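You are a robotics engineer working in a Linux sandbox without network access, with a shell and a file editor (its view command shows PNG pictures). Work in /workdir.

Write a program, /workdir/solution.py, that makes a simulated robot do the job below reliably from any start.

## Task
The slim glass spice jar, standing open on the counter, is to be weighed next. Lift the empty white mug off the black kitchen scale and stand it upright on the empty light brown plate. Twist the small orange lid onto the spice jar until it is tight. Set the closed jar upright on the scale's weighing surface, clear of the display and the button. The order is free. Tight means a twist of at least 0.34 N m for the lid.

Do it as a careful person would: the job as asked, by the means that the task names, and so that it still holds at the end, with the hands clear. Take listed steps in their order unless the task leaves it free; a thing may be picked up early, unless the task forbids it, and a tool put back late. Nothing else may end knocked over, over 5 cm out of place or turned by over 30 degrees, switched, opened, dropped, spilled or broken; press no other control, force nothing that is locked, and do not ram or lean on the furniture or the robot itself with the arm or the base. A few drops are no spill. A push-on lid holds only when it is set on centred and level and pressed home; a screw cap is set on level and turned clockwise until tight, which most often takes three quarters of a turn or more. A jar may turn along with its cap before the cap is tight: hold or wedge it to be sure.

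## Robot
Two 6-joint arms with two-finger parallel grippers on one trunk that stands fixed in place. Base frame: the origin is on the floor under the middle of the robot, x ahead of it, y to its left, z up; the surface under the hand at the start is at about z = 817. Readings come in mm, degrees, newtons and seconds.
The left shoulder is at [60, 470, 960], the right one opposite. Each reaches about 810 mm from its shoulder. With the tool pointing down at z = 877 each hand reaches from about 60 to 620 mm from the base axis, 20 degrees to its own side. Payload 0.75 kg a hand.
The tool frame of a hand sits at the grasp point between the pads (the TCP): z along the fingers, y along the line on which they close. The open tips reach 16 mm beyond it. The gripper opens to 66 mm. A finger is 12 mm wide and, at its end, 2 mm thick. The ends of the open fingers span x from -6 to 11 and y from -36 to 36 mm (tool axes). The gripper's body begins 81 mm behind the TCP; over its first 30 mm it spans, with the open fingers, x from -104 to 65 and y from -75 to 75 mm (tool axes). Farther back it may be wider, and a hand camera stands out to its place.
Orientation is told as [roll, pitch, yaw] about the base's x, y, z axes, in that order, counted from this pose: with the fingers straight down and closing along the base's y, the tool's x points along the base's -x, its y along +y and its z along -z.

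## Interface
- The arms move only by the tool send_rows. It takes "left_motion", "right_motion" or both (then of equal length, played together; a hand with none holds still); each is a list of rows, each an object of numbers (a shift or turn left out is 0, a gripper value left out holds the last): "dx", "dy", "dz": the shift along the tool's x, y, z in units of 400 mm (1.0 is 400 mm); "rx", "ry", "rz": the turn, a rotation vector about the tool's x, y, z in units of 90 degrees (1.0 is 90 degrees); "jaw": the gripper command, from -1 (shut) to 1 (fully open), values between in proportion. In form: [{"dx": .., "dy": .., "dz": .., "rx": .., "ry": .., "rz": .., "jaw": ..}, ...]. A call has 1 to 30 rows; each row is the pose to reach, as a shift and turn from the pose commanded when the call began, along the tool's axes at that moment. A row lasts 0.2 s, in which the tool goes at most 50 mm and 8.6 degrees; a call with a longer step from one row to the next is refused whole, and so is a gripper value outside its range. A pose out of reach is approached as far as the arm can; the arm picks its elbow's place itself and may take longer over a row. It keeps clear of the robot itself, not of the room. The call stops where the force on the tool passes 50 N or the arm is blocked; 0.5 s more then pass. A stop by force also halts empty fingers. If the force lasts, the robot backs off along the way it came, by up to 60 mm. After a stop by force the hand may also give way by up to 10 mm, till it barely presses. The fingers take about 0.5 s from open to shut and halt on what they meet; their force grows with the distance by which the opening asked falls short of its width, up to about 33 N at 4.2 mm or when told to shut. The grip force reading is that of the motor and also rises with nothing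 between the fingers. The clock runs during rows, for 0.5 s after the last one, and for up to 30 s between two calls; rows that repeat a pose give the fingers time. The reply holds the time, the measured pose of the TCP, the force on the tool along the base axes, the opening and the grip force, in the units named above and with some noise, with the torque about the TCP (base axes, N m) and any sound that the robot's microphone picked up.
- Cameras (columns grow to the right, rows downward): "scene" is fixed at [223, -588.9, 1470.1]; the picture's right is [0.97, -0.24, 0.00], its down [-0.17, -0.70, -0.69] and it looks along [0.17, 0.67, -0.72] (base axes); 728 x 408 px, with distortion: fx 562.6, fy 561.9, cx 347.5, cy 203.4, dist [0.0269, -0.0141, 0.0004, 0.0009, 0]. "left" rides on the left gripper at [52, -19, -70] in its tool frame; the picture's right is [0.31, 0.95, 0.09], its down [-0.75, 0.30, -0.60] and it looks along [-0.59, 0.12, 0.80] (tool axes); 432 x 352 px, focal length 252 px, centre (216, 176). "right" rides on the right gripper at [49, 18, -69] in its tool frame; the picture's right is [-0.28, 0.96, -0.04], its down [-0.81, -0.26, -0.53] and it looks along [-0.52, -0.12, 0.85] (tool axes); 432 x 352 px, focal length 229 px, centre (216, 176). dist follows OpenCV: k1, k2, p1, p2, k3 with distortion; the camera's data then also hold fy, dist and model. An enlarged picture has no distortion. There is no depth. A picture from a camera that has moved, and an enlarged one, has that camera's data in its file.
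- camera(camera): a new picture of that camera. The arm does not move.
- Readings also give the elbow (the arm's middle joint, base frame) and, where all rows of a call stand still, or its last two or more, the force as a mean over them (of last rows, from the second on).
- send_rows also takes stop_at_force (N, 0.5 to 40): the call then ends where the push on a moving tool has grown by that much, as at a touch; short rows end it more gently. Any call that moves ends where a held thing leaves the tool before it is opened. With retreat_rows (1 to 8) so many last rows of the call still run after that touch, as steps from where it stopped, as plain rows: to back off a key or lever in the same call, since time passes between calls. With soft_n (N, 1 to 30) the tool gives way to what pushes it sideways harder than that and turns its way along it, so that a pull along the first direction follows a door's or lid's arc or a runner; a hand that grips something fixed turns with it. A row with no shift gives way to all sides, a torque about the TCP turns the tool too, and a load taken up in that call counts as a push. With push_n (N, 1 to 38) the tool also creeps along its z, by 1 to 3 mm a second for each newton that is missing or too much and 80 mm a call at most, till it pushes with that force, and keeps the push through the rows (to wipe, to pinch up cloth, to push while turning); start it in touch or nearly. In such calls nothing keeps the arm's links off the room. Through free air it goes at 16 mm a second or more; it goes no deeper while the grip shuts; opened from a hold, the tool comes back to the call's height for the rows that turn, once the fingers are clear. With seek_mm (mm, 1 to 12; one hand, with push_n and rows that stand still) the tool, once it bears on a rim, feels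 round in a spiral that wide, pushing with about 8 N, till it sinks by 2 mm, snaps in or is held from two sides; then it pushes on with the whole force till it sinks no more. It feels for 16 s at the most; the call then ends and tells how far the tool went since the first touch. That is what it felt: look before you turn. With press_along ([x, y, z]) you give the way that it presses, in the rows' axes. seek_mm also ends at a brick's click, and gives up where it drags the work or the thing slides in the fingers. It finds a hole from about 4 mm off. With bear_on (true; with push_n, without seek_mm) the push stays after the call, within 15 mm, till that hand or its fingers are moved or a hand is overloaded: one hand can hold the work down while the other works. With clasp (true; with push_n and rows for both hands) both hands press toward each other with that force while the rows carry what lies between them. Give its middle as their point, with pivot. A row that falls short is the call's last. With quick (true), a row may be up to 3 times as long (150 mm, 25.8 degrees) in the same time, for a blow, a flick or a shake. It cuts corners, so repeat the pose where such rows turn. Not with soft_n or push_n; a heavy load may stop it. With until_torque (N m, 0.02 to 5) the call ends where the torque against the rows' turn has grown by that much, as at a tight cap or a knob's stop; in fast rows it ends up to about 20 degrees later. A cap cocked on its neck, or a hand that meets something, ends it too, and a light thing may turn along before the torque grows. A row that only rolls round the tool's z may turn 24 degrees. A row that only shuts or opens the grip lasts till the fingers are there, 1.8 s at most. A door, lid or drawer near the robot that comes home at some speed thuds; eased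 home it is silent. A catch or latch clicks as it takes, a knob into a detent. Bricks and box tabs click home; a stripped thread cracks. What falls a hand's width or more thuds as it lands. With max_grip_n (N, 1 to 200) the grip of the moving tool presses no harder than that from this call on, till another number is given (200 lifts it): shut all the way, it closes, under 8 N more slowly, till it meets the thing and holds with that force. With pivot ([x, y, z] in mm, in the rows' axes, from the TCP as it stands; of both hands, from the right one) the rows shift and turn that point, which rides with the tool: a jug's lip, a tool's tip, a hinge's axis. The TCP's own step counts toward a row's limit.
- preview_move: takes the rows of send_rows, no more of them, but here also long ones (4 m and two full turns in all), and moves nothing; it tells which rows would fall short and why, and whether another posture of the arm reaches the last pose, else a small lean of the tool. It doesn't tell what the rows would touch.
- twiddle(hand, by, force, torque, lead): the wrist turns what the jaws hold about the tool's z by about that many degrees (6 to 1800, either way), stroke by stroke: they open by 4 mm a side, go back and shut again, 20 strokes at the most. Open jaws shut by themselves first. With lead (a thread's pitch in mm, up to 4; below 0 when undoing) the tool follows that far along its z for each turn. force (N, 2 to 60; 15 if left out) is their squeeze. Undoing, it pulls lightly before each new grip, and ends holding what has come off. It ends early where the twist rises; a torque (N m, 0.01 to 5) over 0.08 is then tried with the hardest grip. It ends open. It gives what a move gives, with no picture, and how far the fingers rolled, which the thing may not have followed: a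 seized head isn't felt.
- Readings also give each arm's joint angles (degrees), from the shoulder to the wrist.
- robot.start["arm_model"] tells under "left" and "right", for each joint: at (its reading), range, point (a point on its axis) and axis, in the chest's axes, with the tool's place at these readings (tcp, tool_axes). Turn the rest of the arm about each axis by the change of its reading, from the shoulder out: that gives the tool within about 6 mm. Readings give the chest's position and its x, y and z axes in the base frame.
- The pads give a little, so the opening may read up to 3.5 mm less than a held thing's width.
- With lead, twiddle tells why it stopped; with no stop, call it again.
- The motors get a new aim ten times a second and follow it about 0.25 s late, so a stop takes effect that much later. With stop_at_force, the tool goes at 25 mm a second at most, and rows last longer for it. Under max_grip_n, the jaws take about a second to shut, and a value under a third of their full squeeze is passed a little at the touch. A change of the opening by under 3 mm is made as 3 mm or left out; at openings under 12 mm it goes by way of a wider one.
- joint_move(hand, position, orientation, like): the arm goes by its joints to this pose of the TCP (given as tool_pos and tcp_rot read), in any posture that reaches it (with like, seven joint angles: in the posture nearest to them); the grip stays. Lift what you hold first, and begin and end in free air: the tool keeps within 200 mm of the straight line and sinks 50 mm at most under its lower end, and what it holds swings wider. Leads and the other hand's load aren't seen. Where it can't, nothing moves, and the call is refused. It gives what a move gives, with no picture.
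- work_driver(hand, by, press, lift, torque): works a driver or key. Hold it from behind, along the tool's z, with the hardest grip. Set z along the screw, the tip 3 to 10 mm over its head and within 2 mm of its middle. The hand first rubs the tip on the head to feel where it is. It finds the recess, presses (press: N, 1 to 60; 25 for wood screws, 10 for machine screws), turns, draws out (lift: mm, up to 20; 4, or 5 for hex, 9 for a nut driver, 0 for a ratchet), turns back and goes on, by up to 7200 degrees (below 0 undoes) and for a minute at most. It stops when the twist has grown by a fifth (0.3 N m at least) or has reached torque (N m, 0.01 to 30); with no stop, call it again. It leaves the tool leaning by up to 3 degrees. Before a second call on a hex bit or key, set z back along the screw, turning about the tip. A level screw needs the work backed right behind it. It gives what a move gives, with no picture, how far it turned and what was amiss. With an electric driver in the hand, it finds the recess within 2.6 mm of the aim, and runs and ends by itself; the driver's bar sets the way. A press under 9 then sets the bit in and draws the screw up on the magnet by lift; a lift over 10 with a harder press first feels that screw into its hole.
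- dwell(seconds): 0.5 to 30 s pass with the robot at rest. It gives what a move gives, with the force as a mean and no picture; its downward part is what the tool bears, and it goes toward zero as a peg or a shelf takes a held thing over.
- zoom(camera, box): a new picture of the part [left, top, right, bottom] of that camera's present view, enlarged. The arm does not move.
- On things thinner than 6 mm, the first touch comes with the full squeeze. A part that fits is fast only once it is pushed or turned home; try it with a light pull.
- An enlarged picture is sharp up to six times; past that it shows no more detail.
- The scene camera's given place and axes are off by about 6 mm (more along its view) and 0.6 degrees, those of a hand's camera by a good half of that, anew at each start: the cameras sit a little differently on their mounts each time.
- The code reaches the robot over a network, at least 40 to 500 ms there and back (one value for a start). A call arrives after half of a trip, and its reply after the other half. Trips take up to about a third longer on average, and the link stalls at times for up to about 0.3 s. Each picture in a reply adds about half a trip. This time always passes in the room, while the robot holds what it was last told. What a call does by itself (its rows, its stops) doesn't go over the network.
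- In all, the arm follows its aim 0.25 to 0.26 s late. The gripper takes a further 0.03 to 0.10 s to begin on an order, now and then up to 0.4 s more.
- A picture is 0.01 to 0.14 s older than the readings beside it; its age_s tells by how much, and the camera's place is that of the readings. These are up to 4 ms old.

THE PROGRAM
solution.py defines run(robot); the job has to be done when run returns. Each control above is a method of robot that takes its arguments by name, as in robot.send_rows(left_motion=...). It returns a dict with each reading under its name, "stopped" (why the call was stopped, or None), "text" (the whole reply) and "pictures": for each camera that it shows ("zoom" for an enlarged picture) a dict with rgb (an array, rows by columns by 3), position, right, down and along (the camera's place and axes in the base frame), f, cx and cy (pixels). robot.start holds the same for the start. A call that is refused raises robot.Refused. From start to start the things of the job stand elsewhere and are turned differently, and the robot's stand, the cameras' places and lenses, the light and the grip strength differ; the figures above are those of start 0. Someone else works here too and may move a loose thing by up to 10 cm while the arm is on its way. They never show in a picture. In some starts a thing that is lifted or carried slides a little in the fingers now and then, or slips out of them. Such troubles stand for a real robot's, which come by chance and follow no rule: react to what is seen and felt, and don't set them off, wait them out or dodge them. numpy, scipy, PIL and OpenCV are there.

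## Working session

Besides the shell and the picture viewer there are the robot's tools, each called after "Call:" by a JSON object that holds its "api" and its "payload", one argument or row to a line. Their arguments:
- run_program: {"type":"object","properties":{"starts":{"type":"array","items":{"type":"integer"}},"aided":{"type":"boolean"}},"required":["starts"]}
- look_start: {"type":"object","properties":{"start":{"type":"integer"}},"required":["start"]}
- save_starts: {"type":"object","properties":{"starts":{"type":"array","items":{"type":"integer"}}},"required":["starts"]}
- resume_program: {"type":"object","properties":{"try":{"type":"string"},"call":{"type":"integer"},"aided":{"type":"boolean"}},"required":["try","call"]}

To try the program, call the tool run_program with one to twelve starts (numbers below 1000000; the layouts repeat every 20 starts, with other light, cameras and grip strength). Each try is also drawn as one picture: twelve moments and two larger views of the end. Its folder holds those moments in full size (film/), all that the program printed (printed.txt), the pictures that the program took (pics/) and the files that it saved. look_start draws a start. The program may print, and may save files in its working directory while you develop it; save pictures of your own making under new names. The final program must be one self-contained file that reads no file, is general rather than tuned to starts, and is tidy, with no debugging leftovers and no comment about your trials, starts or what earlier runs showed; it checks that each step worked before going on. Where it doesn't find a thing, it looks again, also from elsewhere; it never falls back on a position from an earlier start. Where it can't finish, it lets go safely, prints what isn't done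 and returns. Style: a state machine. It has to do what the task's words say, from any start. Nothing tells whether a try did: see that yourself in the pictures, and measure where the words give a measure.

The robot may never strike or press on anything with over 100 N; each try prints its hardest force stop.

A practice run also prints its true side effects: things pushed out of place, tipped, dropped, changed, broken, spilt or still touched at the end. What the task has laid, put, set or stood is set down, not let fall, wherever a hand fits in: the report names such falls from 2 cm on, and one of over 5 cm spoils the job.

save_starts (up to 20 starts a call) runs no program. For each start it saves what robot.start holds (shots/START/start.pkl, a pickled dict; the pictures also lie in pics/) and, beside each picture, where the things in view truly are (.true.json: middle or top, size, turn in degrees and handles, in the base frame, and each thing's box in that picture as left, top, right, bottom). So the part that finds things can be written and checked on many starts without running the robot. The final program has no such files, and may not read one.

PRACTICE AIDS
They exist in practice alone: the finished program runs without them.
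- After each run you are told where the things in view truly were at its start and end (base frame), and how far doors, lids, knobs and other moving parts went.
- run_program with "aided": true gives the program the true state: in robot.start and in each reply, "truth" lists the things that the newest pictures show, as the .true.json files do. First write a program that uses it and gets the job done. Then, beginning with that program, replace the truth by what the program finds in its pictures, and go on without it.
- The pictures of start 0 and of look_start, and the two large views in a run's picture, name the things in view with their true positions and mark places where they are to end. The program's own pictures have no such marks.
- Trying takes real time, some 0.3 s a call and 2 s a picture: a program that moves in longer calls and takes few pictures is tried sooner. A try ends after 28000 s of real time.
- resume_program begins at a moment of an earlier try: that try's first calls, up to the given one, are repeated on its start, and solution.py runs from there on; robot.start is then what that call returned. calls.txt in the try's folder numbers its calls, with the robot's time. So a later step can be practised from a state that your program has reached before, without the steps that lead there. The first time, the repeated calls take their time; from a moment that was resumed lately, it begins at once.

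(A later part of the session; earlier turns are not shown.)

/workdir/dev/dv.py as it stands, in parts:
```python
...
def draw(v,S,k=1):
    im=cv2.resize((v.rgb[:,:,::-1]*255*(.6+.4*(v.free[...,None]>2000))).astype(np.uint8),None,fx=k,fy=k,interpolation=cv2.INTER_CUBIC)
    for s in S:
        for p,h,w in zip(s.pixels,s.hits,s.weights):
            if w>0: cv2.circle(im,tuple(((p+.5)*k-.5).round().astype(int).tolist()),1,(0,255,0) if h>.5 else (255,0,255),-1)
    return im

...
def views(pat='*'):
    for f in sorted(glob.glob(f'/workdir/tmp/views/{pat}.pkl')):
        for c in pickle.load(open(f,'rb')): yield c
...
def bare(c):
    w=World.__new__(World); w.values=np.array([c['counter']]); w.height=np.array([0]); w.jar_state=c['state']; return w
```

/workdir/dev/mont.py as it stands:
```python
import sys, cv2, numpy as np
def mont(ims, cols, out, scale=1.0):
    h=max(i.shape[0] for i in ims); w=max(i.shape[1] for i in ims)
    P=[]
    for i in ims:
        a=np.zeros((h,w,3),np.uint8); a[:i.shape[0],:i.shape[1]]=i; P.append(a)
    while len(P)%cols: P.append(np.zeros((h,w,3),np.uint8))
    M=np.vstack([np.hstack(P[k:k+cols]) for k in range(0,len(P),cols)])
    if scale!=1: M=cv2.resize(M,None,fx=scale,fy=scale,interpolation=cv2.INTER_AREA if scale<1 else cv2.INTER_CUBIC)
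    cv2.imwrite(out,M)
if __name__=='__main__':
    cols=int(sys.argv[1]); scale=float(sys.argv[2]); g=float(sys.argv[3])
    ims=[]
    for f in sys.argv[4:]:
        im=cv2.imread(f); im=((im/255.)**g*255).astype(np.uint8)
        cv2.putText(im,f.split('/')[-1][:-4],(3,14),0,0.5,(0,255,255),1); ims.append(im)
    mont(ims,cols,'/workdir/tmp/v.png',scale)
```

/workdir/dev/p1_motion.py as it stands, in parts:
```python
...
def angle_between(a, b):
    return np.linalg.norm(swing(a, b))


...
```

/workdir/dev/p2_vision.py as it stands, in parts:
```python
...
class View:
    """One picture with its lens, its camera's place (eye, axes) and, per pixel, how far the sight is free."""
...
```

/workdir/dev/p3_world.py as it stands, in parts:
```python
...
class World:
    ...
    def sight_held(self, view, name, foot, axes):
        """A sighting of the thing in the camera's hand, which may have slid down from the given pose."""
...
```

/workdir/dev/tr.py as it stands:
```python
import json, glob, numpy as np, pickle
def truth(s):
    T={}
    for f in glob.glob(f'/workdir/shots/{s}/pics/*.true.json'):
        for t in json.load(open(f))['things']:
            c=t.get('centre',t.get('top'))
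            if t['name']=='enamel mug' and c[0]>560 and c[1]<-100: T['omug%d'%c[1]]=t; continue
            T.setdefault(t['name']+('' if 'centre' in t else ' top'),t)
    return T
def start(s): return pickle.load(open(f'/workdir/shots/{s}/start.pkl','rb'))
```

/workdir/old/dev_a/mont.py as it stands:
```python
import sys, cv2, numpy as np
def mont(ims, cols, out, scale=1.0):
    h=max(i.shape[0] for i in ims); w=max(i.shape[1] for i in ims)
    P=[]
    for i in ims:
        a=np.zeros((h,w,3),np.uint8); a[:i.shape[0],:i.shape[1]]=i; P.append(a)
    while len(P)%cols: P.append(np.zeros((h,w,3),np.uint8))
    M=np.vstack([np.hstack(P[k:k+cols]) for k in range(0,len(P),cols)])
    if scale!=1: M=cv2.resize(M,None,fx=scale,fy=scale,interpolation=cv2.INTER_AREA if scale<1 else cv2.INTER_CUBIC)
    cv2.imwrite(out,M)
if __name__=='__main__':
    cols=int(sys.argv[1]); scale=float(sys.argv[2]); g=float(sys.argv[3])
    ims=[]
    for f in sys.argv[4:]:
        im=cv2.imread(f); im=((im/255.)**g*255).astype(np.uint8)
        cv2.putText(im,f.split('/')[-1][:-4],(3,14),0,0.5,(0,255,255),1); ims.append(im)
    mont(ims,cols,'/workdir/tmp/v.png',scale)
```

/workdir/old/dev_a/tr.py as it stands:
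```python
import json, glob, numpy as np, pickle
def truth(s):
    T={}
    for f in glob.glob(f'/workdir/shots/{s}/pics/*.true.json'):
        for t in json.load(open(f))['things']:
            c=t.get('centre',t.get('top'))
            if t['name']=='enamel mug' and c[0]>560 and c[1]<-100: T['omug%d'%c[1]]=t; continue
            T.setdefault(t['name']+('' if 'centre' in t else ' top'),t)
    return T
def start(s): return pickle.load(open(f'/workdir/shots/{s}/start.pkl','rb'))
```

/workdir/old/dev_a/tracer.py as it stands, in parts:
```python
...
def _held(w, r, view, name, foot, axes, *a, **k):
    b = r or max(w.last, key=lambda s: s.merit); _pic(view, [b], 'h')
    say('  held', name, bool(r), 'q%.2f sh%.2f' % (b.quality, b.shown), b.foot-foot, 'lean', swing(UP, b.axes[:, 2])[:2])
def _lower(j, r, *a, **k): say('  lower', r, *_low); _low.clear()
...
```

```bash
cd /workdir; export OMP_NUM_THREADS=1; P=runs/026_start110/pics; python3 dev/mont.py 4 0.9 0.7 $P/114_left.png $P/259_left.png $P/261_left.png $P/264_left.png $P/266_left.png $P/269_left.png $P/272_left.png $P/274_left.png $P/277_left.png $P/281_left.png $P/283_left.png
```

```text
(no output)
```

View /workdir/tmp/v.png

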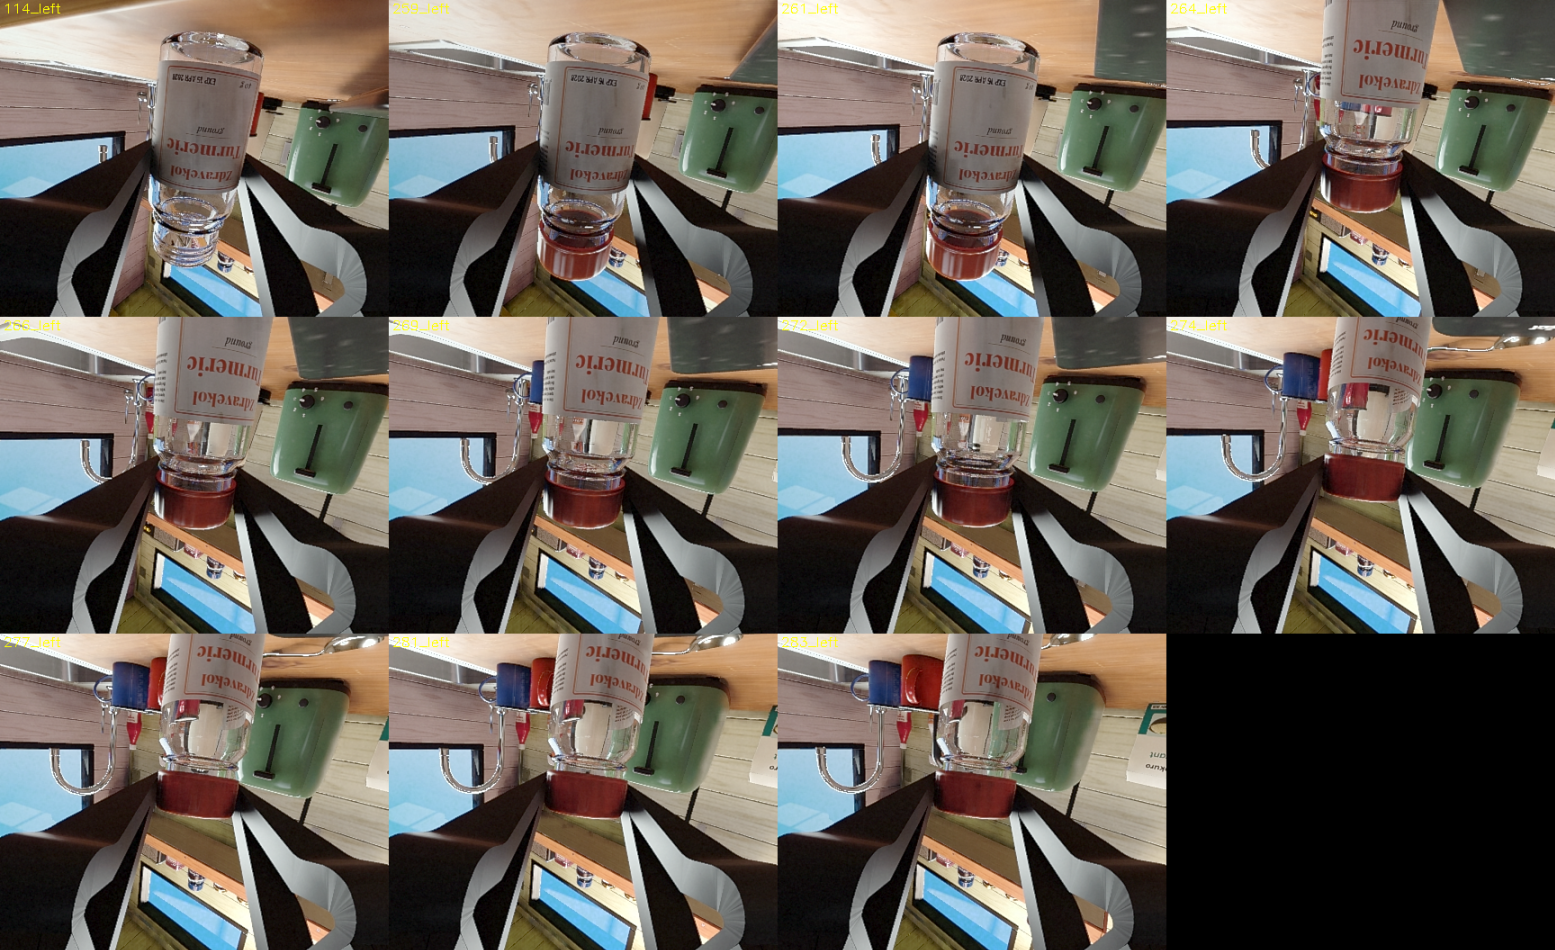

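```bash
cd /workdir; cat dev/p2_vision.py; ls dev
```

```text
EDGE_STEP = 4.0


def sample(image, pixels):
    """Bilinear samples of an image; zero outside it."""
    flat = np.clip(pixels.reshape(-1, 2), -9.0, 9999.0).astype(np.float32)
    rows = -(-len(flat) // 1024)
    values = cv2.remap(image, np.resize(flat, (rows, 1024, 2)), None, cv2.INTER_LINEAR)
    return values.reshape((-1,) + image.shape[2:])[:len(flat)].reshape(pixels.shape[:-1] + image.shape[2:])


class View:
    """One picture with its lens, its camera's place (eye, axes) and, per pixel, how far the sight is free."""

    def __init__(self, picture):
        self.rgb = np.asarray(picture["rgb"], np.float32) / 255.0
        self.lab = cv2.cvtColor(self.rgb, cv2.COLOR_RGB2Lab)
        self.focal = np.array([picture["f"], picture.get("fy", picture["f"])])
        self.centre = np.array([picture["cx"], picture["cy"]]) - 0.5
        self.distortion = picture.get("dist")
        self.eye = np.array(picture["position"], float)
        self.axes = orthonormal(np.column_stack([picture["right"], picture["down"], picture["along"]]))
        self.free = np.zeros(self.rgb.shape[:2], np.float32)
        self.free[3:-3, 3:-3] = 2500.0
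        self.slopes, self.fields = {}, {}

    def project(self, points):
        v = (points - self.eye) @ self.axes
        flat = np.clip(v[..., :2] / np.maximum(v[..., 2:], 1e-3), -1.6, 1.6)
        if self.distortion is not None:
            k1, k2, p1, p2, k3 = self.distortion
            x, y = flat[..., :1], flat[..., 1:]
            r2 = np.minimum(x * x + y * y, 1.0)
            flat = flat * (1 + r2 * (k1 + r2 * (k2 + r2 * k3)) + 2 * p1 * y + 2 * p2 * x) + r2 * [p2, p1]
        return self.centre + self.focal * flat

    def trace(self, points, tangents):
        """Pixels and unit normals of points on an outline."""
        pixels = self.project(points)
        return pixels, unit(self.project(points + tangents) - pixels)[..., ::-1] * [1, -1]

    def zoom_at(self, points):
        """Pixels per mm."""
        return self.focal[0] / np.maximum((points - self.eye) @ self.axes[:, 2], 20.0)

    def hide(self, points, margin=0):
        """Marks what lies behind the hull of some points as hidden."""
        points = points[(points - self.eye) @ self.axes[:, 2] > 5.0]
        if len(points):
            hull = cv2.convexHull(self.project(points).round().astype(np.int32))
            cover, distance = self.free.copy(), float(np.linalg.norm(points - self.eye, axis=1).min())
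            cv2.fillConvexPoly(cover, hull, distance)
            cv2.polylines(cover, [hull], True, distance, 2 * margin + 1)
            self.free = np.minimum(self.free, cover)

    def shows(self, points, pixels):
        return sample(self.free, pixels) > np.linalg.norm(points - self.eye, axis=-1)

    def slope(self, blur):
        """The colour gradients along columns and rows, scaled to the height of a step."""
        if blur not in self.slopes:
            soft = cv2.GaussianBlur(self.lab, (0, 0), blur)
            self.slopes[blur] = [cv2.Sobel(soft, -1, *order, scale=np.hypot(blur, 0.9) / 3.2) for order in ((1, 0), (0, 1))]
        return self.slopes[blur]

    def edge_field(self, blur):
        """Per pixel the edge's doubled direction, of length up to 1."""
        if blur not in self.fields:
            gx, gy = self.slope(blur)
            xx, yy, xy = (gx * gx).sum(2), (gy * gy).sum(2), (gx * gy).sum(2)
            self.fields[blur] = np.dstack([xx - yy, 2 * xy]) / (xx + yy + EDGE_STEP ** 2)[..., None]
        return self.fields[blur]

    def edges(self, pixels, normals, reach, blur):
        """How far along each normal the best edge lies, and how clear it is (0 to 1)."""
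        steps = np.linspace(-reach, reach, 25)
        line = pixels[:, None] + normals[:, None] * steps[:, None]
        gx, gy = (sample(g, line) for g in self.slope(blur))
        nx, ny = normals[:, None, :1], normals[:, None, 1:]
        across = np.linalg.norm(gx * nx + gy * ny, axis=2)
        along = np.linalg.norm(gx * ny - gy * nx, axis=2)[:, 1:-1]
        left, mid, right = across[:, :-2], across[:, 1:-1], across[:, 2:]
        clear = np.clip((mid ** 2 - 3 * along ** 2) / (mid ** 2 + EDGE_STEP ** 2), 0, 1) * (mid > left) * (mid >= right)
        pick = np.arange(len(pixels)), (clear * mid ** 0.3 * np.exp(-(steps[1:-1] / reach) ** 2)).argmax(1)
        nudge = 0.5 * (right[pick] - left[pick]) / np.maximum(2 * mid[pick] - left[pick] - right[pick], 1e-6)
        return steps[1:-1][pick[1]] + np.clip(nudge, -0.5, 0.5) * (steps[1] - steps[0]), clear[pick]


class Round:
    """The outline of a turned body: arcs (radius, height, part) and walls (radius, from, to).

    With `bead`, each arc is the spine of a bead of that radius, and both its edges count.
    """

    PARTS = {"near": [0], "far": [1], "all": [2, 3], "front": [2]}

    def __init__(self, arcs, walls, step, bead=0.0):
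        rows = []
        for radius, height, part in arcs:
            count = int(np.pi * radius / step)
            rows += [(radius, height, half, t, bulge) for half in self.PARTS[part] for bulge in {bead, -bead}
                     for t in (np.arange(count) + 0.5) / count * 2 - 1]
        for radius, low, high in walls:
            rows += [(radius, z, 4, t, 0) for z in np.linspace(low, high, int((high - low) / step) + 2) for t in (-1, 1)]
        self.r, self.z, self.kind, self.t, self.bulge = np.array(rows).T
        self.radius, self.middle = self.r.max(), self.z.mean() * UP

    def outline(self, eyes):
        """Points, tangents and weights of the outline as seen from places in the body's axes."""
        away = np.linalg.norm(eyes[:, :2], axis=1)[:, None] + 1e-6
        edge = np.where((self.kind == 2) | (self.kind == 3), np.pi / 2, np.arccos(np.minimum(self.r / away, 1.0)))
        far, wall = self.kind % 2 == 1, self.kind == 4
        span = np.where(far, np.pi - edge, edge)
        angle = np.arctan2(eyes[:, 1:2], eyes[:, :1]) + np.pi * far + self.t * span
        cos, sin = np.cos(angle), np.sin(angle)
        points = np.stack([self.r * cos, self.r * sin, np.broadcast_to(self.z, cos.shape)], -1)
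        tangents = np.stack([-sin * ~wall, cos * ~wall, np.broadcast_to(self.t * wall, cos.shape)], -1)
        if self.bulge.any():
            points = points + self.bulge[:, None] * unit(np.cross(tangents, points - eyes[:, None]))
        weights = 1e-6 + np.where(wall, np.sin(edge) * away / np.hypot(away, eyes[:, 2:] - self.z), span * 2 / np.pi)
        return points, tangents, weights


class Drawn:
    """An outline made of fixed lines."""

    def __init__(self, lines, step):
        points, tangents = [], []
        for line in lines:
            line = np.array(line, float)
            run = np.r_[0, np.cumsum(np.linalg.norm(np.diff(line, axis=0), axis=1))]
            count = int(run[-1] / step) + 1
            at = (np.arange(count) + 0.5) / count * run[-1]
            here, ahead = (np.column_stack([np.interp(s, run, c) for c in line.T]) for s in (at, at + 0.01))
            points.append(here)
            tangents.append(unit(ahead - here))
        self.points, self.tangents = np.vstack(points), np.vstack(tangents)
        self.middle = self.points[:, 2].mean() * UP
        self.radius = np.linalg.norm(self.points - self.middle, axis=1).mean()

    def outline(self, eyes):
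        return self.points[None], self.tangents[None], np.ones((len(eyes), len(self.points)))


class Sighting:
    """An outline fitted to the edges in a view. It may shift, and turn about its own axes by `play` degrees."""

    def __init__(self, view, shape, foot, axes, play=(0, 0, 0), rise=10.0, reach=4.0):
        self.view, self.shape, self.axes = view, shape, axes
        self.middle = foot + axes @ shape.middle
        zoom = view.zoom_at(self.middle)
        self.grain = max(0.6, 0.45 * zoom)
        prior = np.diag(1.0 / np.r_[50.0, 50.0, rise, np.maximum(play, 1e-3)] ** 2)
        moved = np.zeros(6)
        widest = max(3.0, reach * zoom)
        for width in np.r_[np.geomspace(widest, 3 * self.grain, 5), 3 * self.grain]:
            self.measure(width)
            step = np.zeros(6)
            for _ in range(4):
                miss = self.gaps - self.jacobian @ step
                trust = self.weights * self.clear / (1 + (3 * miss / width) ** 2) ** 2 * (3 / width) ** 2 / 4
                self.information = self.jacobian.T @ (self.jacobian * trust[:, None])
                step = np.linalg.solve(self.information + prior, self.jacobian.T @ (trust * self.gaps) - prior @ moved)
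            moved += step
            self.middle, self.axes = self.middle + step[:3], self.axes @ turn(step[3:])
        self.measure(3 * self.grain)
        self.hits = self.clear * np.exp(-0.5 * (self.gaps / self.grain) ** 2)
        self.quality = self.hits @ self.weights / (self.weights.sum() + 1e-6)
        self.merit = self.quality * self.shown ** 0.3

    @property
    def foot(self):
        return self.middle - self.axes @ self.shape.middle

    def measure(self, width):
        view = self.view
        points, tangents, weights = (a[0] for a in self.shape.outline(((view.eye - self.foot) @ self.axes)[None]))
        points = self.foot + points @ self.axes.T
        self.pixels, normals = view.trace(points, tangents @ self.axes.T)
        self.weights = weights * view.shows(points, self.pixels)
        self.shown = self.weights.sum() / weights.sum()
        self.gaps, self.clear = view.edges(self.pixels, normals, width, 0.6 if width < 5 else 1.2)
        motions = list(np.eye(3)) + [np.cross(np.radians(a), points - self.middle) for a in self.axes.T]
        self.jacobian = np.column_stack([((view.project(points + 0.1 * m) - self.pixels) * normals).sum(1) / 0.1
                                         for m in motions])
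an1.py
an10.py
an11.py
an12.py
an13.py
an14.py
an15.py
an2.py
an20.py
an21.py
an22.py
an23.py
an24.py
an25.py
an26.py
an27.py
an28.py
an29.py
an3.py
an30.py
an31.py
an32.py
an33.py
an34.py
an35.py
an36.py
an37.py
an38.py
an39.py
an4.py
an40.py
an41.py
an42.py
an5.py
an6.py
an7.py
an8.py
an9.py
base.py
brief.sh
build.sh
cal_dev.py
clear.py
dv.py
e1.py
e2.py
e3.py
e4.py
e5.py
e6.py
ed.py
final.sh
inh.py
last.sh
logwrap.py
mont.py
p1_motion.py
p2_vision.py
p3_world.py
p4_job.py
plan20.py
reach.py
replay.py
t1.py
t2.py
t3.py
t_common.py
tr.py
tracer.py
tt.py
vis0.py
w.sh
x_seat.py
```

```bash
cd /workdir; cat dev/p1_motion.py; cat dev/dv.py; cat dev/build.sh dev/final.sh; cat runs/026_start110/pics/264_left.json
```

```text
"""Moves the mug from the scale to the plate, screws the lid onto the spice jar, and sets the jar on the scale.

Arm moves an arm; View and Sighting fit the things' outlines to pictures; World keeps the things' places together
with the errors of the cameras and joints; Job is the state machine:

    survey -> choose -> calibrate -> choose
              choose -> take_mug -> place_mug -> inspect -> choose
              choose -> shift_jar -> inspect -> choose
              choose -> hold_jar -> take_lid -> seat_lid -> tighten (<-> back_off_lid) -> place_jar -> inspect -> choose
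    any state in trouble -> recover -> inspect, and after too many setbacks -> give_up

Lengths are in mm, angles in degrees and torques in N m. A thing's "foot" is the middle of its underside.
"""
from contextlib import suppress

import cv2
import numpy as np
from scipy.linalg import block_diag
from scipy.spatial.transform import Rotation

UP = np.array([0.0, 0.0, 1.0])
TOOL_DOWN = np.diag([-1.0, 1.0, -1.0])
JAW_OPEN = 66.0
TIP = 16.0


class Trouble(Exception):
    """A step did not work out."""


def unit(v):
    return v / (np.linalg.norm(v, axis=-1, keepdims=True) + 1e-12)


def turn(degrees):
    """Rotation matrix of a rotation vector in degrees."""
    return cv2.Rodrigues(np.radians(np.asarray(degrees, float)))[0]


def turn_vector(matrix):
    return Rotation.from_matrix(matrix).as_rotvec(degrees=True)


def swing(a, b):
    """The smallest rotation vector that takes direction a to direction b."""
    axis = np.cross(a, b)
    return unit(axis) * np.degrees(np.arctan2(np.linalg.norm(axis), a @ b))


def angle_between(a, b):
    return np.linalg.norm(swing(a, b))


def level(heading):
    return np.array([np.cos(np.radians(heading)), np.sin(np.radians(heading)), 0.0])


def heading_of(v):
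    return np.degrees(np.arctan2(v[1], v[0]))


def wrap(angle):
    return (angle + 180.0) % 360.0 - 180.0


def attitude(heading, dip=90.0):
    """Tool axes with the fingers pointing along a heading, dipped below level, closing level."""
    z = level(heading) * np.cos(np.radians(dip)) - UP * np.sin(np.radians(dip))
    y = level(heading + 90.0)
    return np.column_stack([np.cross(y, z), y, z])


def orthonormal(matrix):
    u, _, v = np.linalg.svd(matrix)
    return u @ v


class Arm:
    """Moves one arm in true coordinates, allowing for its joints' offsets and friction."""

    JOINTS = [0, 1, 3, 4, 5, 6]
    SLACK = np.array([[-0.15, -0.3, -0.55, -0.1, -0.2, -0.12], [0.15, 0.6, 0.15, 0.1, 0.08, 0.12]])
    SLACK_BY_LOAD = np.array([[0.0, 0.25, 0.0, 0.2, 0.16, 0.0], [0.0, 0.1, 0.0, 0.2, 0.16, 0.0]])

    def __init__(self, link, side):
        self.link, self.side = link, side
        start = link.reading
        model = start["arm_model"][side]
        chest = orthonormal(np.array(start["chest axes"]).T)
        origin = np.array(start["chest position"])
        self.at = np.array(model["at"])[self.JOINTS]
        self.limits = np.array(model["range"])[self.JOINTS]
        self.points = np.array(model["point"])[self.JOINTS] @ chest.T + origin
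        self.axes = unit(np.array(model["axis"])[self.JOINTS]) @ chest.T
        self.tcp = chest @ model["tcp"] + origin
        self.tool_axes = chest @ orthonormal(np.array(model["tool_axes"]).T)
        self.shoulder = self.points[1]
        self.hand_length = np.linalg.norm(self.tcp - self.points[4])
        self.upper_arm, self.forearm = (np.linalg.norm(self.points[2] - self.points[j]) for j in (1, 4))
        self.span = 0.98 * (self.upper_arm + self.forearm)
        self.stoop = angle_between(UP, self.points[2] - self.shoulder) + self.limits[1, 1] - self.at[1]
        self.errors, self.slack_learnt = np.zeros(12), np.zeros((2, 6))
        self.aim = self.read_pose()

    def reading(self, name):
        return np.array(self.link.reading[f"{self.side}_{name}"], float)

    @property
    def width(self):
        return float(self.reading("grip_width"))

    def read_pose(self):
        spin = Rotation.from_euler("xyz", self.reading("tcp_rot"), degrees=True).as_matrix()
        return self.reading("tool_pos"), spin @ TOOL_DOWN

    def joints(self):
        return self.solve(*self.read_pose(), self.reading("joint angles")[self.JOINTS])[0]

    def error_terms(self, q):
        """The matrix that gives the joints' errors from their offsets and their sag under the hand's weight."""
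        return np.hstack([np.eye(6), -np.diag(self.forward(q)[2][2])])

    def true_joints(self):
        q = self.joints()
        return q + self.error_terms(q) @ self.errors

    def pose(self):
        return self.forward(self.true_joints())[:2]

    def forward(self, q):
        """TCP position, tool axes and Jacobian (mm and degrees per degree)."""
        spin, shift = np.eye(3), np.zeros(3)
        axes, points = np.empty((6, 3)), np.empty((6, 3))
        for j in range(6):
            axes[j], points[j] = spin @ self.axes[j], spin @ self.points[j] + shift
            spin = spin @ turn(self.axes[j] * (q[j] - self.at[j]))
            shift = points[j] - spin @ self.points[j]
        place = spin @ self.tcp + shift
        jacobian = np.vstack([np.radians(np.cross(axes, place - points)).T, axes.T])
        return place, spin @ self.tool_axes, jacobian

    def solve(self, place, axes, seed):
        """Joint angles near the seed for a pose, and whether the arm can take them."""
        q = np.array(seed, float)
        for _ in range(25):
            p, m, jacobian = self.forward(q)
            error = np.r_[place - p, turn_vector(axes @ m.T)]
            if np.abs(error).max() < 0.01:
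                return q, bool(np.all((q > self.limits[:, 0] + 2) & (q < self.limits[:, 1] - 2)))
            step = np.linalg.solve(jacobian.T @ jacobian + 1e-4 * np.eye(6), jacobian.T @ error)
            q += step * min(1.0, 20.0 / np.abs(step).max())
        return q, False

    def plan(self, place, axes, step):
        """True joint angles along a straight line to a pose, or None if it is out of reach."""
        start = self.true_joints()
        p0, m0, _ = self.forward(start)
        lean = swing(m0[:, 2], axes[:, 2])
        roll = turn_vector((turn(lean) @ m0).T @ axes)[2]
        for roll in (roll, roll - np.copysign(360.0, roll)):
            count = int(max(np.linalg.norm(place - p0) / step, np.hypot(np.linalg.norm(lean), roll) / 6.5)) + 1
            path = [start]
            for f in np.arange(1, count + 1) / count:
                q, reached = self.solve(p0 + f * (place - p0), turn(f * lean) @ m0 @ turn(f * roll * UP), path[-1])
                if not reached:
                    break
                path.append(q)
            else:
                return path
        return None

    def reaches(self, place, axes):
        """Whether the arm can take a pose with its elbow and wrist well bent and its joints off their stops."""
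        wrist = place - self.hand_length * axes[:, 2] - self.shoulder
        distance, toward = np.linalg.norm(wrist), heading_of(wrist)
        if distance > self.span:
            return False
        bend = np.arccos((self.upper_arm ** 2 + distance ** 2 - self.forearm ** 2) / (2 * self.upper_arm * distance))
        stoop = angle_between(UP, wrist) - np.degrees(bend)
        elbow = self.upper_arm * attitude(toward, stoop - 90)[:, 2]
        return (stoop < self.stoop - 5 and 18 < angle_between(wrist - elbow, axes[:, 2]) < 120
                and abs(wrap(heading_of(axes[:, 1]) - 90 - toward)) < 163)

    def nearest(self, place, axes):
        """The place itself, or the next one at its height toward the shoulder that is within reach."""
        wrist = place - self.hand_length * axes[:, 2] - self.shoulder
        excess = np.linalg.norm(wrist[:2]) - np.sqrt(self.span ** 2 - wrist[2] ** 2)
        return place - max(excess, 0.0) * unit(wrist * [1, 1, 0])

    def anchor(self):
        """Commands the present pose outright, so that the pose from which rows count is known exactly."""
        pose = self.read_pose()
        with suppress(Trouble):
            self.link.call("joint_move", hand=self.side, position=self.reading("tool_pos").tolist(),
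                           orientation=self.reading("tcp_rot").tolist(), like=self.reading("joint angles").tolist())
            self.aim = pose

    def lead(self):
        """How far the joints' command lies ahead of their readings."""
        q = self.joints()
        place, axes, jacobian = self.forward(q)
        error = np.r_[self.aim[0] - place, turn_vector(self.aim[1] @ axes.T)]
        return np.linalg.solve(jacobian.T @ jacobian + 1e-3 * np.eye(6), jacobian.T @ error)

    def slack(self, q):
        """The leads below and above which the joints begin to move; they shift with the joints' load."""
        return self.slack_learnt + self.SLACK + self.SLACK_BY_LOAD * self.forward(q)[2][2]

    def send(self, poses, width=None, **options):
        """Plays commanded poses, split into rows and calls that the robot takes."""
        fine, last = [], self.aim
        for place, axes in poses:
            spin = turn_vector(last[1].T @ axes)
            count = int(max(np.linalg.norm(place - last[0]) / 45.0, np.linalg.norm(spin) / 8.2)) + 1
            fine += [(last[0] + (place - last[0]) * k / count, last[1] @ turn(spin * k / count))
                     for k in range(1, count + 1)]
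            last = (place, axes)
        for first in range(0, len(fine), 20):
            p0, m0 = self.aim
            rows = []
            for place, axes in fine[first:first + 20]:
                values = np.r_[m0.T @ (place - p0) / 400.0, turn_vector(m0.T @ axes) / 90.0]
                rows.append(dict(zip(("dx", "dy", "dz", "rx", "ry", "rz"), values.tolist())))
                if width is not None:
                    rows[-1]["jaw"] = float(np.clip(2.0 * width / JAW_OPEN - 1.0, -1.0, 1.0))
            reply = self.link.call("send_rows", **{f"{self.side}_motion": rows}, **options)
            self.aim = self.read_pose() if reply["stopped"] else (place, axes)
            if reply["stopped"]:
                return reply["stopped"]
        return None

    def follow(self, path, width=None, settle=0):
        """Runs along true joint angles, leading each joint the way it moves, and then rests for some rows."""
        lead, poses = self.lead(), []
        creeping = not settle and np.abs(path[-1] - path[0])[:3].max() < 8.0
        for before, q in zip(path, path[1:]):
            low, high = self.slack(q)
            if creeping:
                low, high = np.minimum(low, lead), np.maximum(high, lead)
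            lead = np.select([q - before > 0.03, q - before < -0.03], [high, low], np.clip(lead, low, high))
            poses.append(self.forward(q - self.error_terms(q - self.errors[:6]) @ self.errors + lead)[:2])
        stopped = self.send(poses + poses[-1:] * settle, width)
        if stopped:
            raise Trouble(f"the {self.side} arm was stopped: {stopped}")

    def move(self, place, axes=None, within=None, step=30.0, width=None):
        """Goes straight to a pose, then trims till it is there within so many mm."""
        axes = self.pose()[1] if axes is None else axes
        path = self.plan(place, axes, step)
        if path is None:
            raise Trouble(f"the {self.side} arm cannot reach {np.round(place)}")
        self.follow(path, width, 2 if within else 0)
        for _ in range(8 if within else 0):
            p, m = self.pose()
            trace('trim', self, p - place, within)
            if np.linalg.norm((p - place) * [1, 1, 0.6]) < within and np.linalg.norm(turn_vector(m.T @ axes)) < 1 + within / 2:
                break
            self.trim(path[-1], within)

    def trim(self, goal, within):
        """Moves the joints that are off their goal, and learns their slack from where they stop."""
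        q = self.true_joints()
        lever = np.linalg.norm(self.forward(q)[2], axis=0)
        error = np.where(np.abs(goal - q) > np.maximum(0.4 * within / lever, 0.04), goal - q, 0.0)
        self.follow([q, q + error], settle=1)
        left = goal - self.true_joints()
        stuck = left * error > 0.7 * error ** 2
        change = np.where(stuck, np.sign(error) * np.clip(np.abs(error), 0.12, 0.5), np.clip(0.7 * left, -0.3, 0.3))
        self.slack_learnt = np.clip(self.slack_learnt + change * [error < 0, error > 0], -1.6, 1.6)

    def relax(self, sink=None):
        """Takes off whatever push the arm exerts; with `sink`, the hand would go so many mm down if it were free."""
        q = self.joints()
        low, high = self.slack(q)
        lead = (low + high) / 2
        if sink is not None:
            lead[1] = high[1] - sink / self.forward(q)[2][2, 1]
        self.send([self.forward(q + lead)[:2]])

    def jaws(self, width, force=200.0):
        return self.send([self.aim], width, max_grip_n=force)


class Link:
    """The line to the robot; keeps the newest readings."""

    def __init__(self, robot):
        self.robot, self.reading = robot, robot.start

    def call(self, name, **arguments):
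        try:
            reply = getattr(self.robot, name)(**arguments)
        except self.robot.Refused as refusal:
            raise Trouble(f"{name} was refused: {refusal}") from refusal
        if "left_tool_pos" in reply:
            self.reading = reply
        return reply
import sys, pickle, glob
sys.path.insert(0,'/workdir/dev')
exec(open('/workdir/dev/p1_motion.py').read()+open('/workdir/dev/p2_vision.py').read()+open(__import__('os').environ.get('P3','/workdir/dev/p3_world.py')).read())
from mont import mont
from tr import truth, start
np.set_printoptions(precision=1, suppress=True, linewidth=200)
STARTS=(20,21,22,23,24,25,26,28,29,32,34,35)
def log(s,run='013'): return pickle.load(open(f'/workdir/runs/{run}_start{s}/log.pkl','rb'))
def feet(T):
    o={}
    for n,k in (('plate','plate'),('scale','kitchen scale'),('mug','enamel mug'),('jar','spice jar'),('lid','lid')):
        if k in T:
            t=T[k]; o[n]=(np.r_[t['centre'][:2],t['foot_top_z'][0]]-(16*level(t['yaw']) if n=='mug' else 0), t['yaw']+90*(n=='scale'))
    return o
def alltruth(s):
    T=truth(s%20); T.update(truth(s%20+20)); return T
def note(T,r):
    for t in r.get('truth') or []:
        if 'centre' in t and not(t['name']=='enamel mug' and t['centre'][0]>565 and t['centre'][1]<-125): T[t['name']]=t
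def draw(v,S,k=1):
    im=cv2.resize((v.rgb[:,:,::-1]*255*(.6+.4*(v.free[...,None]>2000))).astype(np.uint8),None,fx=k,fy=k,interpolation=cv2.INTER_CUBIC)
    for s in S:
        for p,h,w in zip(s.pixels,s.hits,s.weights):
            if w>0: cv2.circle(im,tuple(((p+.5)*k-.5).round().astype(int).tolist()),1,(0,255,0) if h>.5 else (255,0,255),-1)
    return im

class Replay:
    def __init__(s,L): s.L=L; s.reading=L[0][2]; s.next=None
    def call(s,name,**kw): return s.next
    def shots(s):
        s.next=s.L[0][2]; yield 0,'scene',None
        for i,(n,kw,r) in enumerate(s.L):
            if 'left_tool_pos' in r: s.reading=r
            if n in('camera','zoom'): s.next=r; yield i,kw['camera'],kw.get('box')
def calviews():
    for s,i,cam,p,pose,free,F in pickle.load(open('/workdir/tmp/cal.pkl','rb')):
        v=View(p); v.eye,v.axes=pose; v.free=free.astype(np.float32); v.tag=f'{s}_{i}{cam[0]}'; v.s,v.i,v.cam=s,i,cam; yield v,F
def crop(v,point,half,px=200,S=()):
    c=v.project(point); h=half*v.zoom_at(point); k=px/2/h
    A=np.array([[k,0,px/2-k*c[0]],[0,k,px/2-k*c[1]]]); im=cv2.warpAffine((v.rgb[:,:,::-1]*255).astype(np.uint8),A,(px,px),flags=cv2.INTER_CUBIC)
    for s in S:
        for p,hh,w in zip(s.pixels,s.hits,s.weights):
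            if w>0: cv2.circle(im,tuple((A@np.r_[p,1]).round().astype(int).tolist()),1,(0,255,0) if hh>.5 else (255,0,255),-1)
    cv2.putText(im,getattr(v,'tag',''),(2,12),0,.4,(0,255,255),1); return im
def views(pat='*'):
    for f in sorted(glob.glob(f'/workdir/tmp/views/{pat}.pkl')):
        for c in pickle.load(open(f,'rb')): yield c
def mkview(c):
    v=View(c['p']); v.eye,v.axes,v.carrier,v.tag=c['eye'],c['axes'],c['carrier'],c['tag']; v.free=c['free'].astype(np.float32); return v
def bare(c):
    w=World.__new__(World); w.values=np.array([c['counter']]); w.height=np.array([0]); w.jar_state=c['state']; return w
#!/bin/sh
cd /workdir; cat dev/p1_motion.py dev/p2_vision.py dev/p3_world.py dev/p4_job.py dev/tracer.py dev/logwrap.py > solution.py; python3 -m py_compile solution.py
#!/bin/sh
cd /workdir; cat dev/p1_motion.py dev/p2_vision.py dev/p3_world.py dev/p4_job.py | grep -v "^ *trace(" > solution.py; python3 -m py_compile solution.py
{"position": [275.6, 22.0, 878.2], "right": [0.4961, 0.8452, -0.1988], "down": [-0.1083, 0.2874, 0.9517], "along": [0.8615, -0.4507, 0.2341], "f": 234.5, "cx": 216.0, "cy": 176.0, "age_s": 0.019}
```

```bash
cd /workdir; export OMP_NUM_THREADS=1; ls runs | sed 's/_.*//' | uniq -c; ls runs/026_start110/pics | head -8; ls runs/025_start84 | head -20; ls runs/025_start84/pics | head; cat dev/tracer.py; cat dev/logwrap.py; cat dev/replay.py; sed -n 1,40p dev/an42.py
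```

```text
      1 002
      1 003
      4 004
      1 005
      1 006
      1 007
      1 008
      1 009
      1 010
      1 011
     12 013
      3 014
      6 015
      6 016
      8 017
     10 018
      3 019
      8 020
      2 021
      6 022
      2 023
     12 024
      8 025
     10 026
000_left.json
000_left.png
000_right.json
000_right.png
000_scene.json
000_scene.png
003_scene.json
003_scene.png
calls.txt
film
film.png
log.pkl
pics
printed.txt
show.txt
solution.py
trim.txt
v003s.jpg
v004s.jpg
v005s.jpg
v006s.jpg
v009r.jpg
v011r.jpg
v013r.jpg
v016l.jpg
v018l.jpg
v020l.jpg
v022l.jpg
000_left.json
000_left.png
000_right.json
000_right.png
000_scene.json
000_scene.png
003_scene.json
003_scene.png
004_zoom.json
004_zoom.png


def _truth(fresh=True):
    if fresh: LOG.r.camera and LOG.note(LOG.r.camera(camera='scene'))
    o = {}
    for n, k in (('plate','plate'),('scale','kitchen scale'),('mug','enamel mug'),('jar','spice jar'),('lid','lid')):
        if k in LOG.truth:
            t = LOG.truth[k]; o[n] = (np.r_[t['centre'][:2], t['foot_top_z'][0]]-(16*level(t['yaw']) if n == 'mug' else 0), t['tilt'], t['yaw'])
    return o
_low = []
def trace(tag, *a):
    if tag == 'lower':
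        _low.append('%.1f/%.0f' % (a[0].pose()[0][2]-a[1][2], a[0].reading('ft_force')[2])); return
    if tag == 'trim':
        with open('trim.txt', 'a') as f: print(len(LOG.log)-1, a[0].side[0], a[2], *a[1].round(1), *a[0].slack_learnt.round(2).ravel(), file=f)
        return
    if tag == 'watch':
        h = a[1]; f, m = h.pose(); T = _truth(False); t = T.get(h.name)
        say('  watch', *_low, 'w', h.arm.width, 'low %.0f tilt %.0f' % (h.lowest()-a[0].world.counter, angle_between(UP, m[:, 2])), *(['true %.0f %d' % (t[0][2]-T['scale'][0][2], t[1]), (f-t[0])[:2].round()] if t else [])); _low.clear(); return
    j = a[0]
    if tag == 'hook':
        T = _truth(False); _low.append('h%.0f' % (j.holds[j.right].pose()[0][2]-j.world.counter) + ('(%d,%d,%d;%d,%d)' % (*(T['lid'][0]-T['jar'][0]), T['lid'][1], T['jar'][1]) if T else '')); return
    if tag == 'rub':
        T = _truth(False); _low.append('r%.1f' % (j.right.pose()[0][2]-j.world.counter) + ('(%d,%d)' % tuple(T['lid'][0]-T['jar'][0])[:2] if T else '')); return
    o = [tag, 'turned %.0f' % j.turned, 'w %.1f %.1f' % (j.left.width, j.right.width), 'Rz %.1f' % (j.right.pose()[0][2]-j.world.counter)]
    if len(a) > 1: o.append(' '.join('%.0f' % (100*t) for t in a[1][-(14 if j.turned>230 else 5):]))
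    if LOG.truth:
        T = _truth(False)
        o += ['lid-jar', T['lid'][0]-T['jar'][0], 'tilt', T['lid'][1], T['jar'][1], 'rel %d' % ((T['jar'][2]-T['lid'][2]) % 360), 'jyaw %d' % T['jar'][2], 'jz %d' % (T['jar'][0][2]-T['scale'][0][2])]
    say(*o)
def _wrap(cls, name, after):
    f = getattr(cls, name)
    def g(self, *a, **k):
        r = f(self, *a, **k); after(self, r, *a, **k); return r
    g.__name__ = name; setattr(cls, name, g)
def _pic(view, S, tag):
    im = (view.rgb[:, :, ::-1]*255*(.7+.3*(view.free[..., None]>2000))).astype(np.uint8).copy()
    for s in S:
        for p, h, w in zip(s.pixels, s.hits, s.weights):
            if w > 0: cv2.circle(im, tuple(p.round().astype(int).tolist()), 1, (0, 255, 0) if h > .5 else (255, 0, 255), -1)
    cv2.imwrite('v%03d%s.jpg' % (len(LOG.log)-1, tag), im)
def _picture(w, r, *a, **k): w._view = r
def _look(w, r, camera, wanted=(), box=None):
    _pic(w._view, r.values(), camera[0])
    say('  look', camera, *['%s%.0f' % (n, 100*s.merit) for n, s in r.items()], *['NO-'+n for n in wanted if n not in r])
def _held(w, r, view, name, foot, axes, *a, **k):
    _pic(view, [r] if r else [], 'h')
    _low.append('%s q%.0f sh%.0f' % (name, 100*r.quality, 100*r.shown) if r else name + ' NONE')
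def _lower(j, r, *a, **k): say('  lower', r, *_low); _low.clear()
def _jaws(a, r, width, *x, **k):
    if width == 0: say('  grip', a.side, a.width, a.reading('grasp_force'))
_wrap(World, 'picture', _picture); _wrap(World, 'look', _look); _wrap(World, 'sight_held', _held); _wrap(Job, 'lower', _lower); _wrap(Arm, 'jaws', _jaws)
def _state(name):
    def after(j, r):
        T = _truth(False) if LOG.truth else {}
        say('==', name, 't%.0f' % j.link.reading['t'], *[n[0]+str(j.world.foot(n)-T[n][0]) for n in ('mug', 'jar', 'lid') if n in T and n in j.world.spots and n not in j.world.away])
    return after
for _n in ('calibrate', 'take_mug', 'place_mug', 'take_lid', 'hold_jar', 'seat_lid', 'back_off_lid', 'place_jar', 'shift_jar', 'recover'): _wrap(Job, _n, _state(_n))


import pickle as _pk, traceback as _tb
class _Log:
    def __init__(s, r):
        s.r = r; s.start = r.start; s.Refused = r.Refused; s.log = [('start', {}, r.start)]; s.truth = {}; s.note(r.start)
    def note(s, rep):
        for t in rep.get('truth') or []:
            c = t.get('centre', t.get('top'))
            if t['name'] == 'enamel mug' and c[0] > 565 and c[1] < -125: continue
            s.truth[t['name'] + ('' if 'centre' in t else ' top')] = t
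    def __getattr__(s, name):
        def f(**kw):
            assert len(s.log) < 900
            rep = getattr(s.r, name)(**kw); s.log.append((name, kw, rep)); s.note(rep); return rep
        return f
def say(*a):
    np.set_printoptions(precision=1, suppress=True, linewidth=250)
    with open('show.txt', 'a') as f: print(len(LOG.log) - 1, *a, file=f)
_run = run
def run(robot):
    global LOG
    LOG = _Log(robot)
    try: _run(LOG)
    except Exception: print(_tb.format_exc()[-900:])
    _pk.dump(LOG.log, open('log.pkl', 'wb'))
# exact replay of a run with its own solution.py; saves every view with the state of knowledge and the truth
import sys,pickle,os,numpy as np,cv2,io,contextlib
from multiprocessing import Pool
cv2.setNumThreads(1)
def one(d):
    import dv
    src=open(f'/workdir/runs/{d}/solution.py').read(); G={'trace':lambda *a:None}; exec(src[:src.index('def _truth')],G)
    L=pickle.load(open(f'/workdir/runs/{d}/log.pkl','rb')); T={}; dv.note(T,L[0][2]); out=[]
    class R:
        start=L[0][2]; i=0
        class Refused(Exception): pass
        def __getattr__(s,name):
            def f(**kw):
                R.i+=1; assert L[R.i][0]==name,(R.i,name); dv.note(T,L[R.i][2]); return L[R.i][2]
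            return f
    W=G['World']; pic=W.picture; J=G['Job'](R())
    def picture(w,camera,box=None):
        v=pic(w,camera,box); p=L[R.i][2]['pictures']['zoom' if box else camera]
        out.append(dict(tag=d[1:4]+d[9:]+'_%d'%R.i+camera[0],cam=camera,p=p,eye=v.eye,axes=v.axes,free=v.free.astype(np.float16),carrier=v.carrier,true=dv.feet(T),tilt={n:T[k]['tilt'] for n,k in(('mug','enamel mug'),('jar','spice jar'),('lid','lid')) if k in T},
            est={n:(w.foot(n),w.spots[n].yaw) for n in w.spots},away=set(w.away),state=w.jar_state,counter=w.counter,holds={a.side:(h.name,*h.pose(),a.pose()) for a,h in J.holds.items()})); return v
    W.picture=picture
    try:
        with contextlib.redirect_stdout(io.StringIO()): J.run()
    except Exception as e: print(d,repr(e))
    pickle.dump(out,open(f'/workdir/tmp/views/{d}.pkl','wb'))
if __name__=='__main__':
    os.makedirs('/workdir/tmp/views',exist_ok=True); Pool(2).map(one,[os.path.basename(d) for d in sys.argv[1:]],1)
# slides of held things relative to the hand, from the truth
import pickle,sys,glob,numpy as np
from scipy.spatial.transform import Rotation as Ro
out={}; N=set()
for d in sorted(sum((glob.glob('/workdir/runs/%s_start*'%p) for p in sys.argv[1:]),[])):
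    try: L=pickle.load(open(d+'/log.pkl','rb'))
    except Exception: continue
    last={}; N.add(d.split('start')[1])
    for i,(n,kw,r) in enumerate(L):
        if 'left_tool_pos' not in r: continue
        for t in r.get('truth') or []:
            for name,side,lo,hi in(('enamel mug','left',1,9),('spice jar','left',30,44),('lid','right',30,39)):
                if t['name']!=name or (name=='enamel mug' and t['centre'][0]>555 and t['centre'][1]<-100): continue
                v=np.array(t['centre'])-r[side+'_tool_pos']; v=Ro.from_euler('xyz',r[side+'_tcp_rot'],degrees=True).inv().apply(v); w=r[side+'_grip_width']
                jaw=any('jaw' in x for x in kw.get(side+'_motion',[]))
                if name in last and last[name][1] and not jaw and np.linalg.norm(v-last[name][0])>5 and i-last[name][2]<4:
                    out.setdefault(name,[]).append('%s@%d:%.0f%s'%(d[15:17]+'_'+d.split('start')[1],i,np.linalg.norm(v-last[name][0]),'' if w>lo else '!'))
                last[name]=(v,lo<w<hi,i)
print(len(N))
for k,v in out.items(): print(k,len(v),*v)
```

```bash
cd /workdir; export OMP_NUM_THREADS=1; ls tmp/views | tr '\n' ' '; df -h /workdir | tail -1; grep -h "watch.*jar" runs/02[0-5]_start*/show.txt | awk '{print $3,$4}' | sort | uniq -c | sort -k3 | tr '\n' ';'; echo; grep -c "jar NONE" runs/0{17,18,19,20,21,22,23,24,25}_start*/show.txt | grep -v ":0"; grep -c "mug NONE" runs/0{17,18,19,20,21,22,23,24,25}_start*/show.txt | grep -v ":0"; grep -c "lid NONE" runs/0{20,21,22,23,24,25}_start*/show.txt | grep -v ":0"; python3 dev/an42.py 017 018 019 020 021 022 023 024 025
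```

```text
016_start23.pkl 016_start32.pkl 016_start34.pkl 016_start35.pkl 016_start48.pkl 016_start58.pkl 017_start40.pkl 017_start41.pkl 017_start42.pkl 017_start44.pkl 017_start46.pkl 017_start47.pkl 017_start52.pkl 020_start68.pkl 022_start62.pkl 024_start71.pkl 024_start73.pkl 024_start75.pkl 024_start76.pkl 024_start77.pkl 024_start79.pkl 024_start80.pkl 024_start81.pkl 024_start85.pkl 025_start70.pkl 025_start74.pkl 025_start82.pkl 025_start84.pkl 025_start86.pkl 025_start87.pkl 025_start88.pkl 025_start89.pkl /dev/vda        252G  8.2G   73G  11% /
      2 jar q50;      1 jar q51;      4 jar q52;      3 jar q53;      8 jar q54;      7 jar q55;     12 jar q56;      8 jar q57;     14 jar q58;     19 jar q59;     17 jar q60;     15 jar q61;     14 jar q62;     17 jar q63;     15 jar q64;     12 jar q65;     15 jar q66;     16 jar q67;     15 jar q68;      9 jar q69;     11 jar q70;      9 jar q71;      5 jar q72;      4 jar q73;      4 jar q74;      1 jar q75;      1 jar q76;      2 jar q77;      1 jar q78;
48
lid 16 17_44@95:10 17_52@95:8 18_49@98:5 18_53@91:7 18_57@90:5 20_72@98:9 21_52@99:9 21_52@105:8 21_52@136:9 21_52@142:9 22_52@88:8 22_64@88:10 24_73@87:7 25_74@85:6 25_74@89:7 25_84@93:10
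enamel mug 2 17_47@32:5 19_42@46:7
spice jar 23 18_49@29:53 18_51@39:58 18_51@45:7 18_51@46:6 18_51@317:6 18_51@318:59 18_53@24:56 18_54@24:54 18_56@24:55 19_51@31:5 19_51@32:59 19_51@34:7 19_56@36:11 19_56@37:64 19_56@38:8 20_56@31:55 20_72@26:52 23_69@27:52 23_70@26:54 24_73@175:35 24_76@181:31 24_85@26:52 25_70@26:57
```

```bash
cd /workdir; export OMP_NUM_THREADS=1; cat > dev/an43.py <<'E'
# held-jar sightings on the pictures of final-build runs (camera-relative pose from the first picture of the carry)
from dv import *
import json,os,re
from PIL import Image
def load(f):
    p=json.load(open(f[:-3]+'json')); p['rgb']=np.array(Image.open(f).convert('RGB')); return p
def carrypics(d):
    fs=sorted(glob.glob(d+'/pics/*.png')); out=[]; best=[]
    for k,f in enumerate(fs):
        if f.endswith('zoom.png') and k and int(os.path.basename(f)[:3])-int(os.path.basename(fs[k-1])[:3])>40:
            for g in fs[k+1:]:
                if not g.endswith('left.png'): return out
                out.append(g)
    return out
c0=[c for c in views('025_start84') if c['cam']=='left' and c['holds'].get('left',[0])[0]=='jar' and c['state']=='closed'][0]
ref=((c0['holds']['left'][1]-c0['eye'])@c0['axes'], c0['axes'].T@c0['holds']['left'][2])
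def mk(f):
    v=View(load(f)); v.free=c0['free'].astype(np.float32); v.tag=f.split('start')[1][:3]+'_'+os.path.basename(f)[:3]; return v
if __name__=='__main__':
    ims=[]
    for d in sys.argv[1:]:
        rel=ref
        for k,f in enumerate(carrypics(d)):
            v=mk(f); w=bare(dict(counter=820,state='closed'))
            foot,axes=v.eye+v.axes@rel[0],v.axes@rel[1]
            s=w.sight_held(v,'jar',foot,axes)
            print(v.tag,'eye z',v.eye[2]-820, 'NONE' if not s else ('q%.2f sh%.2f'%(s.quality,s.shown),s.foot-foot,round(angle_between(s.axes[:,2],axes[:,2]))))
            if s and (k==0 or max(np.linalg.norm(s.foot-foot),angle_between(s.axes[:,2],axes[:,2]))>6): rel=((s.foot-v.eye)@v.axes,v.axes.T@s.axes)
            im=draw(v,[s] if s else []); cv2.putText(im,v.tag,(2,12),0,.4,(0,255,255),1); ims.append(im)
    while len(ims)%4: ims.append(ims[0]*0)
    cv2.imwrite('/workdir/tmp/v.png',np.vstack([np.hstack(ims[i:i+4]) for i in range(0,len(ims),4)]))
E
cd dev; python3 an43.py ../runs/026_start110
```

```text
110_259 eye z 54.799999999999955 ('q0.48 sh0.91', array([ 3.3, -1.5,  7.3]), 2)
110_261 eye z 55.299999999999955 ('q0.65 sh0.90', array([-0.5, -3.9,  0.1]), 3)
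110_264 eye z 58.200000000000045 ('q0.63 sh0.67', array([ -5.5,  -5.7, -34.7]), 4)
110_266 eye z 87.79999999999995 ('q0.65 sh0.67', array([-0.1,  0.2, -0.1]), 0)
110_269 eye z 88.0 ('q0.66 sh0.67', array([ 1.2, -1.3, -0.4]), 1)
110_272 eye z 90.79999999999995 ('q0.70 sh0.68', array([ 4.5, -4.1, -0.8]), 4)
110_274 eye z 89.39999999999998 ('q0.41 sh0.61', array([ -1.3,  -1.8, -12. ]), 1)
110_277 eye z 101.89999999999998 ('q0.63 sh0.68', array([18.2, -4.3,  4.5]), 10)
110_281 eye z 102.0 ('q0.63 sh0.69', array([ 0.5, -0.1,  0.2]), 1)
110_283 eye z 101.39999999999998 ('q0.65 sh0.69', array([ 0.7, -0.3,  0.3]), 1)
```

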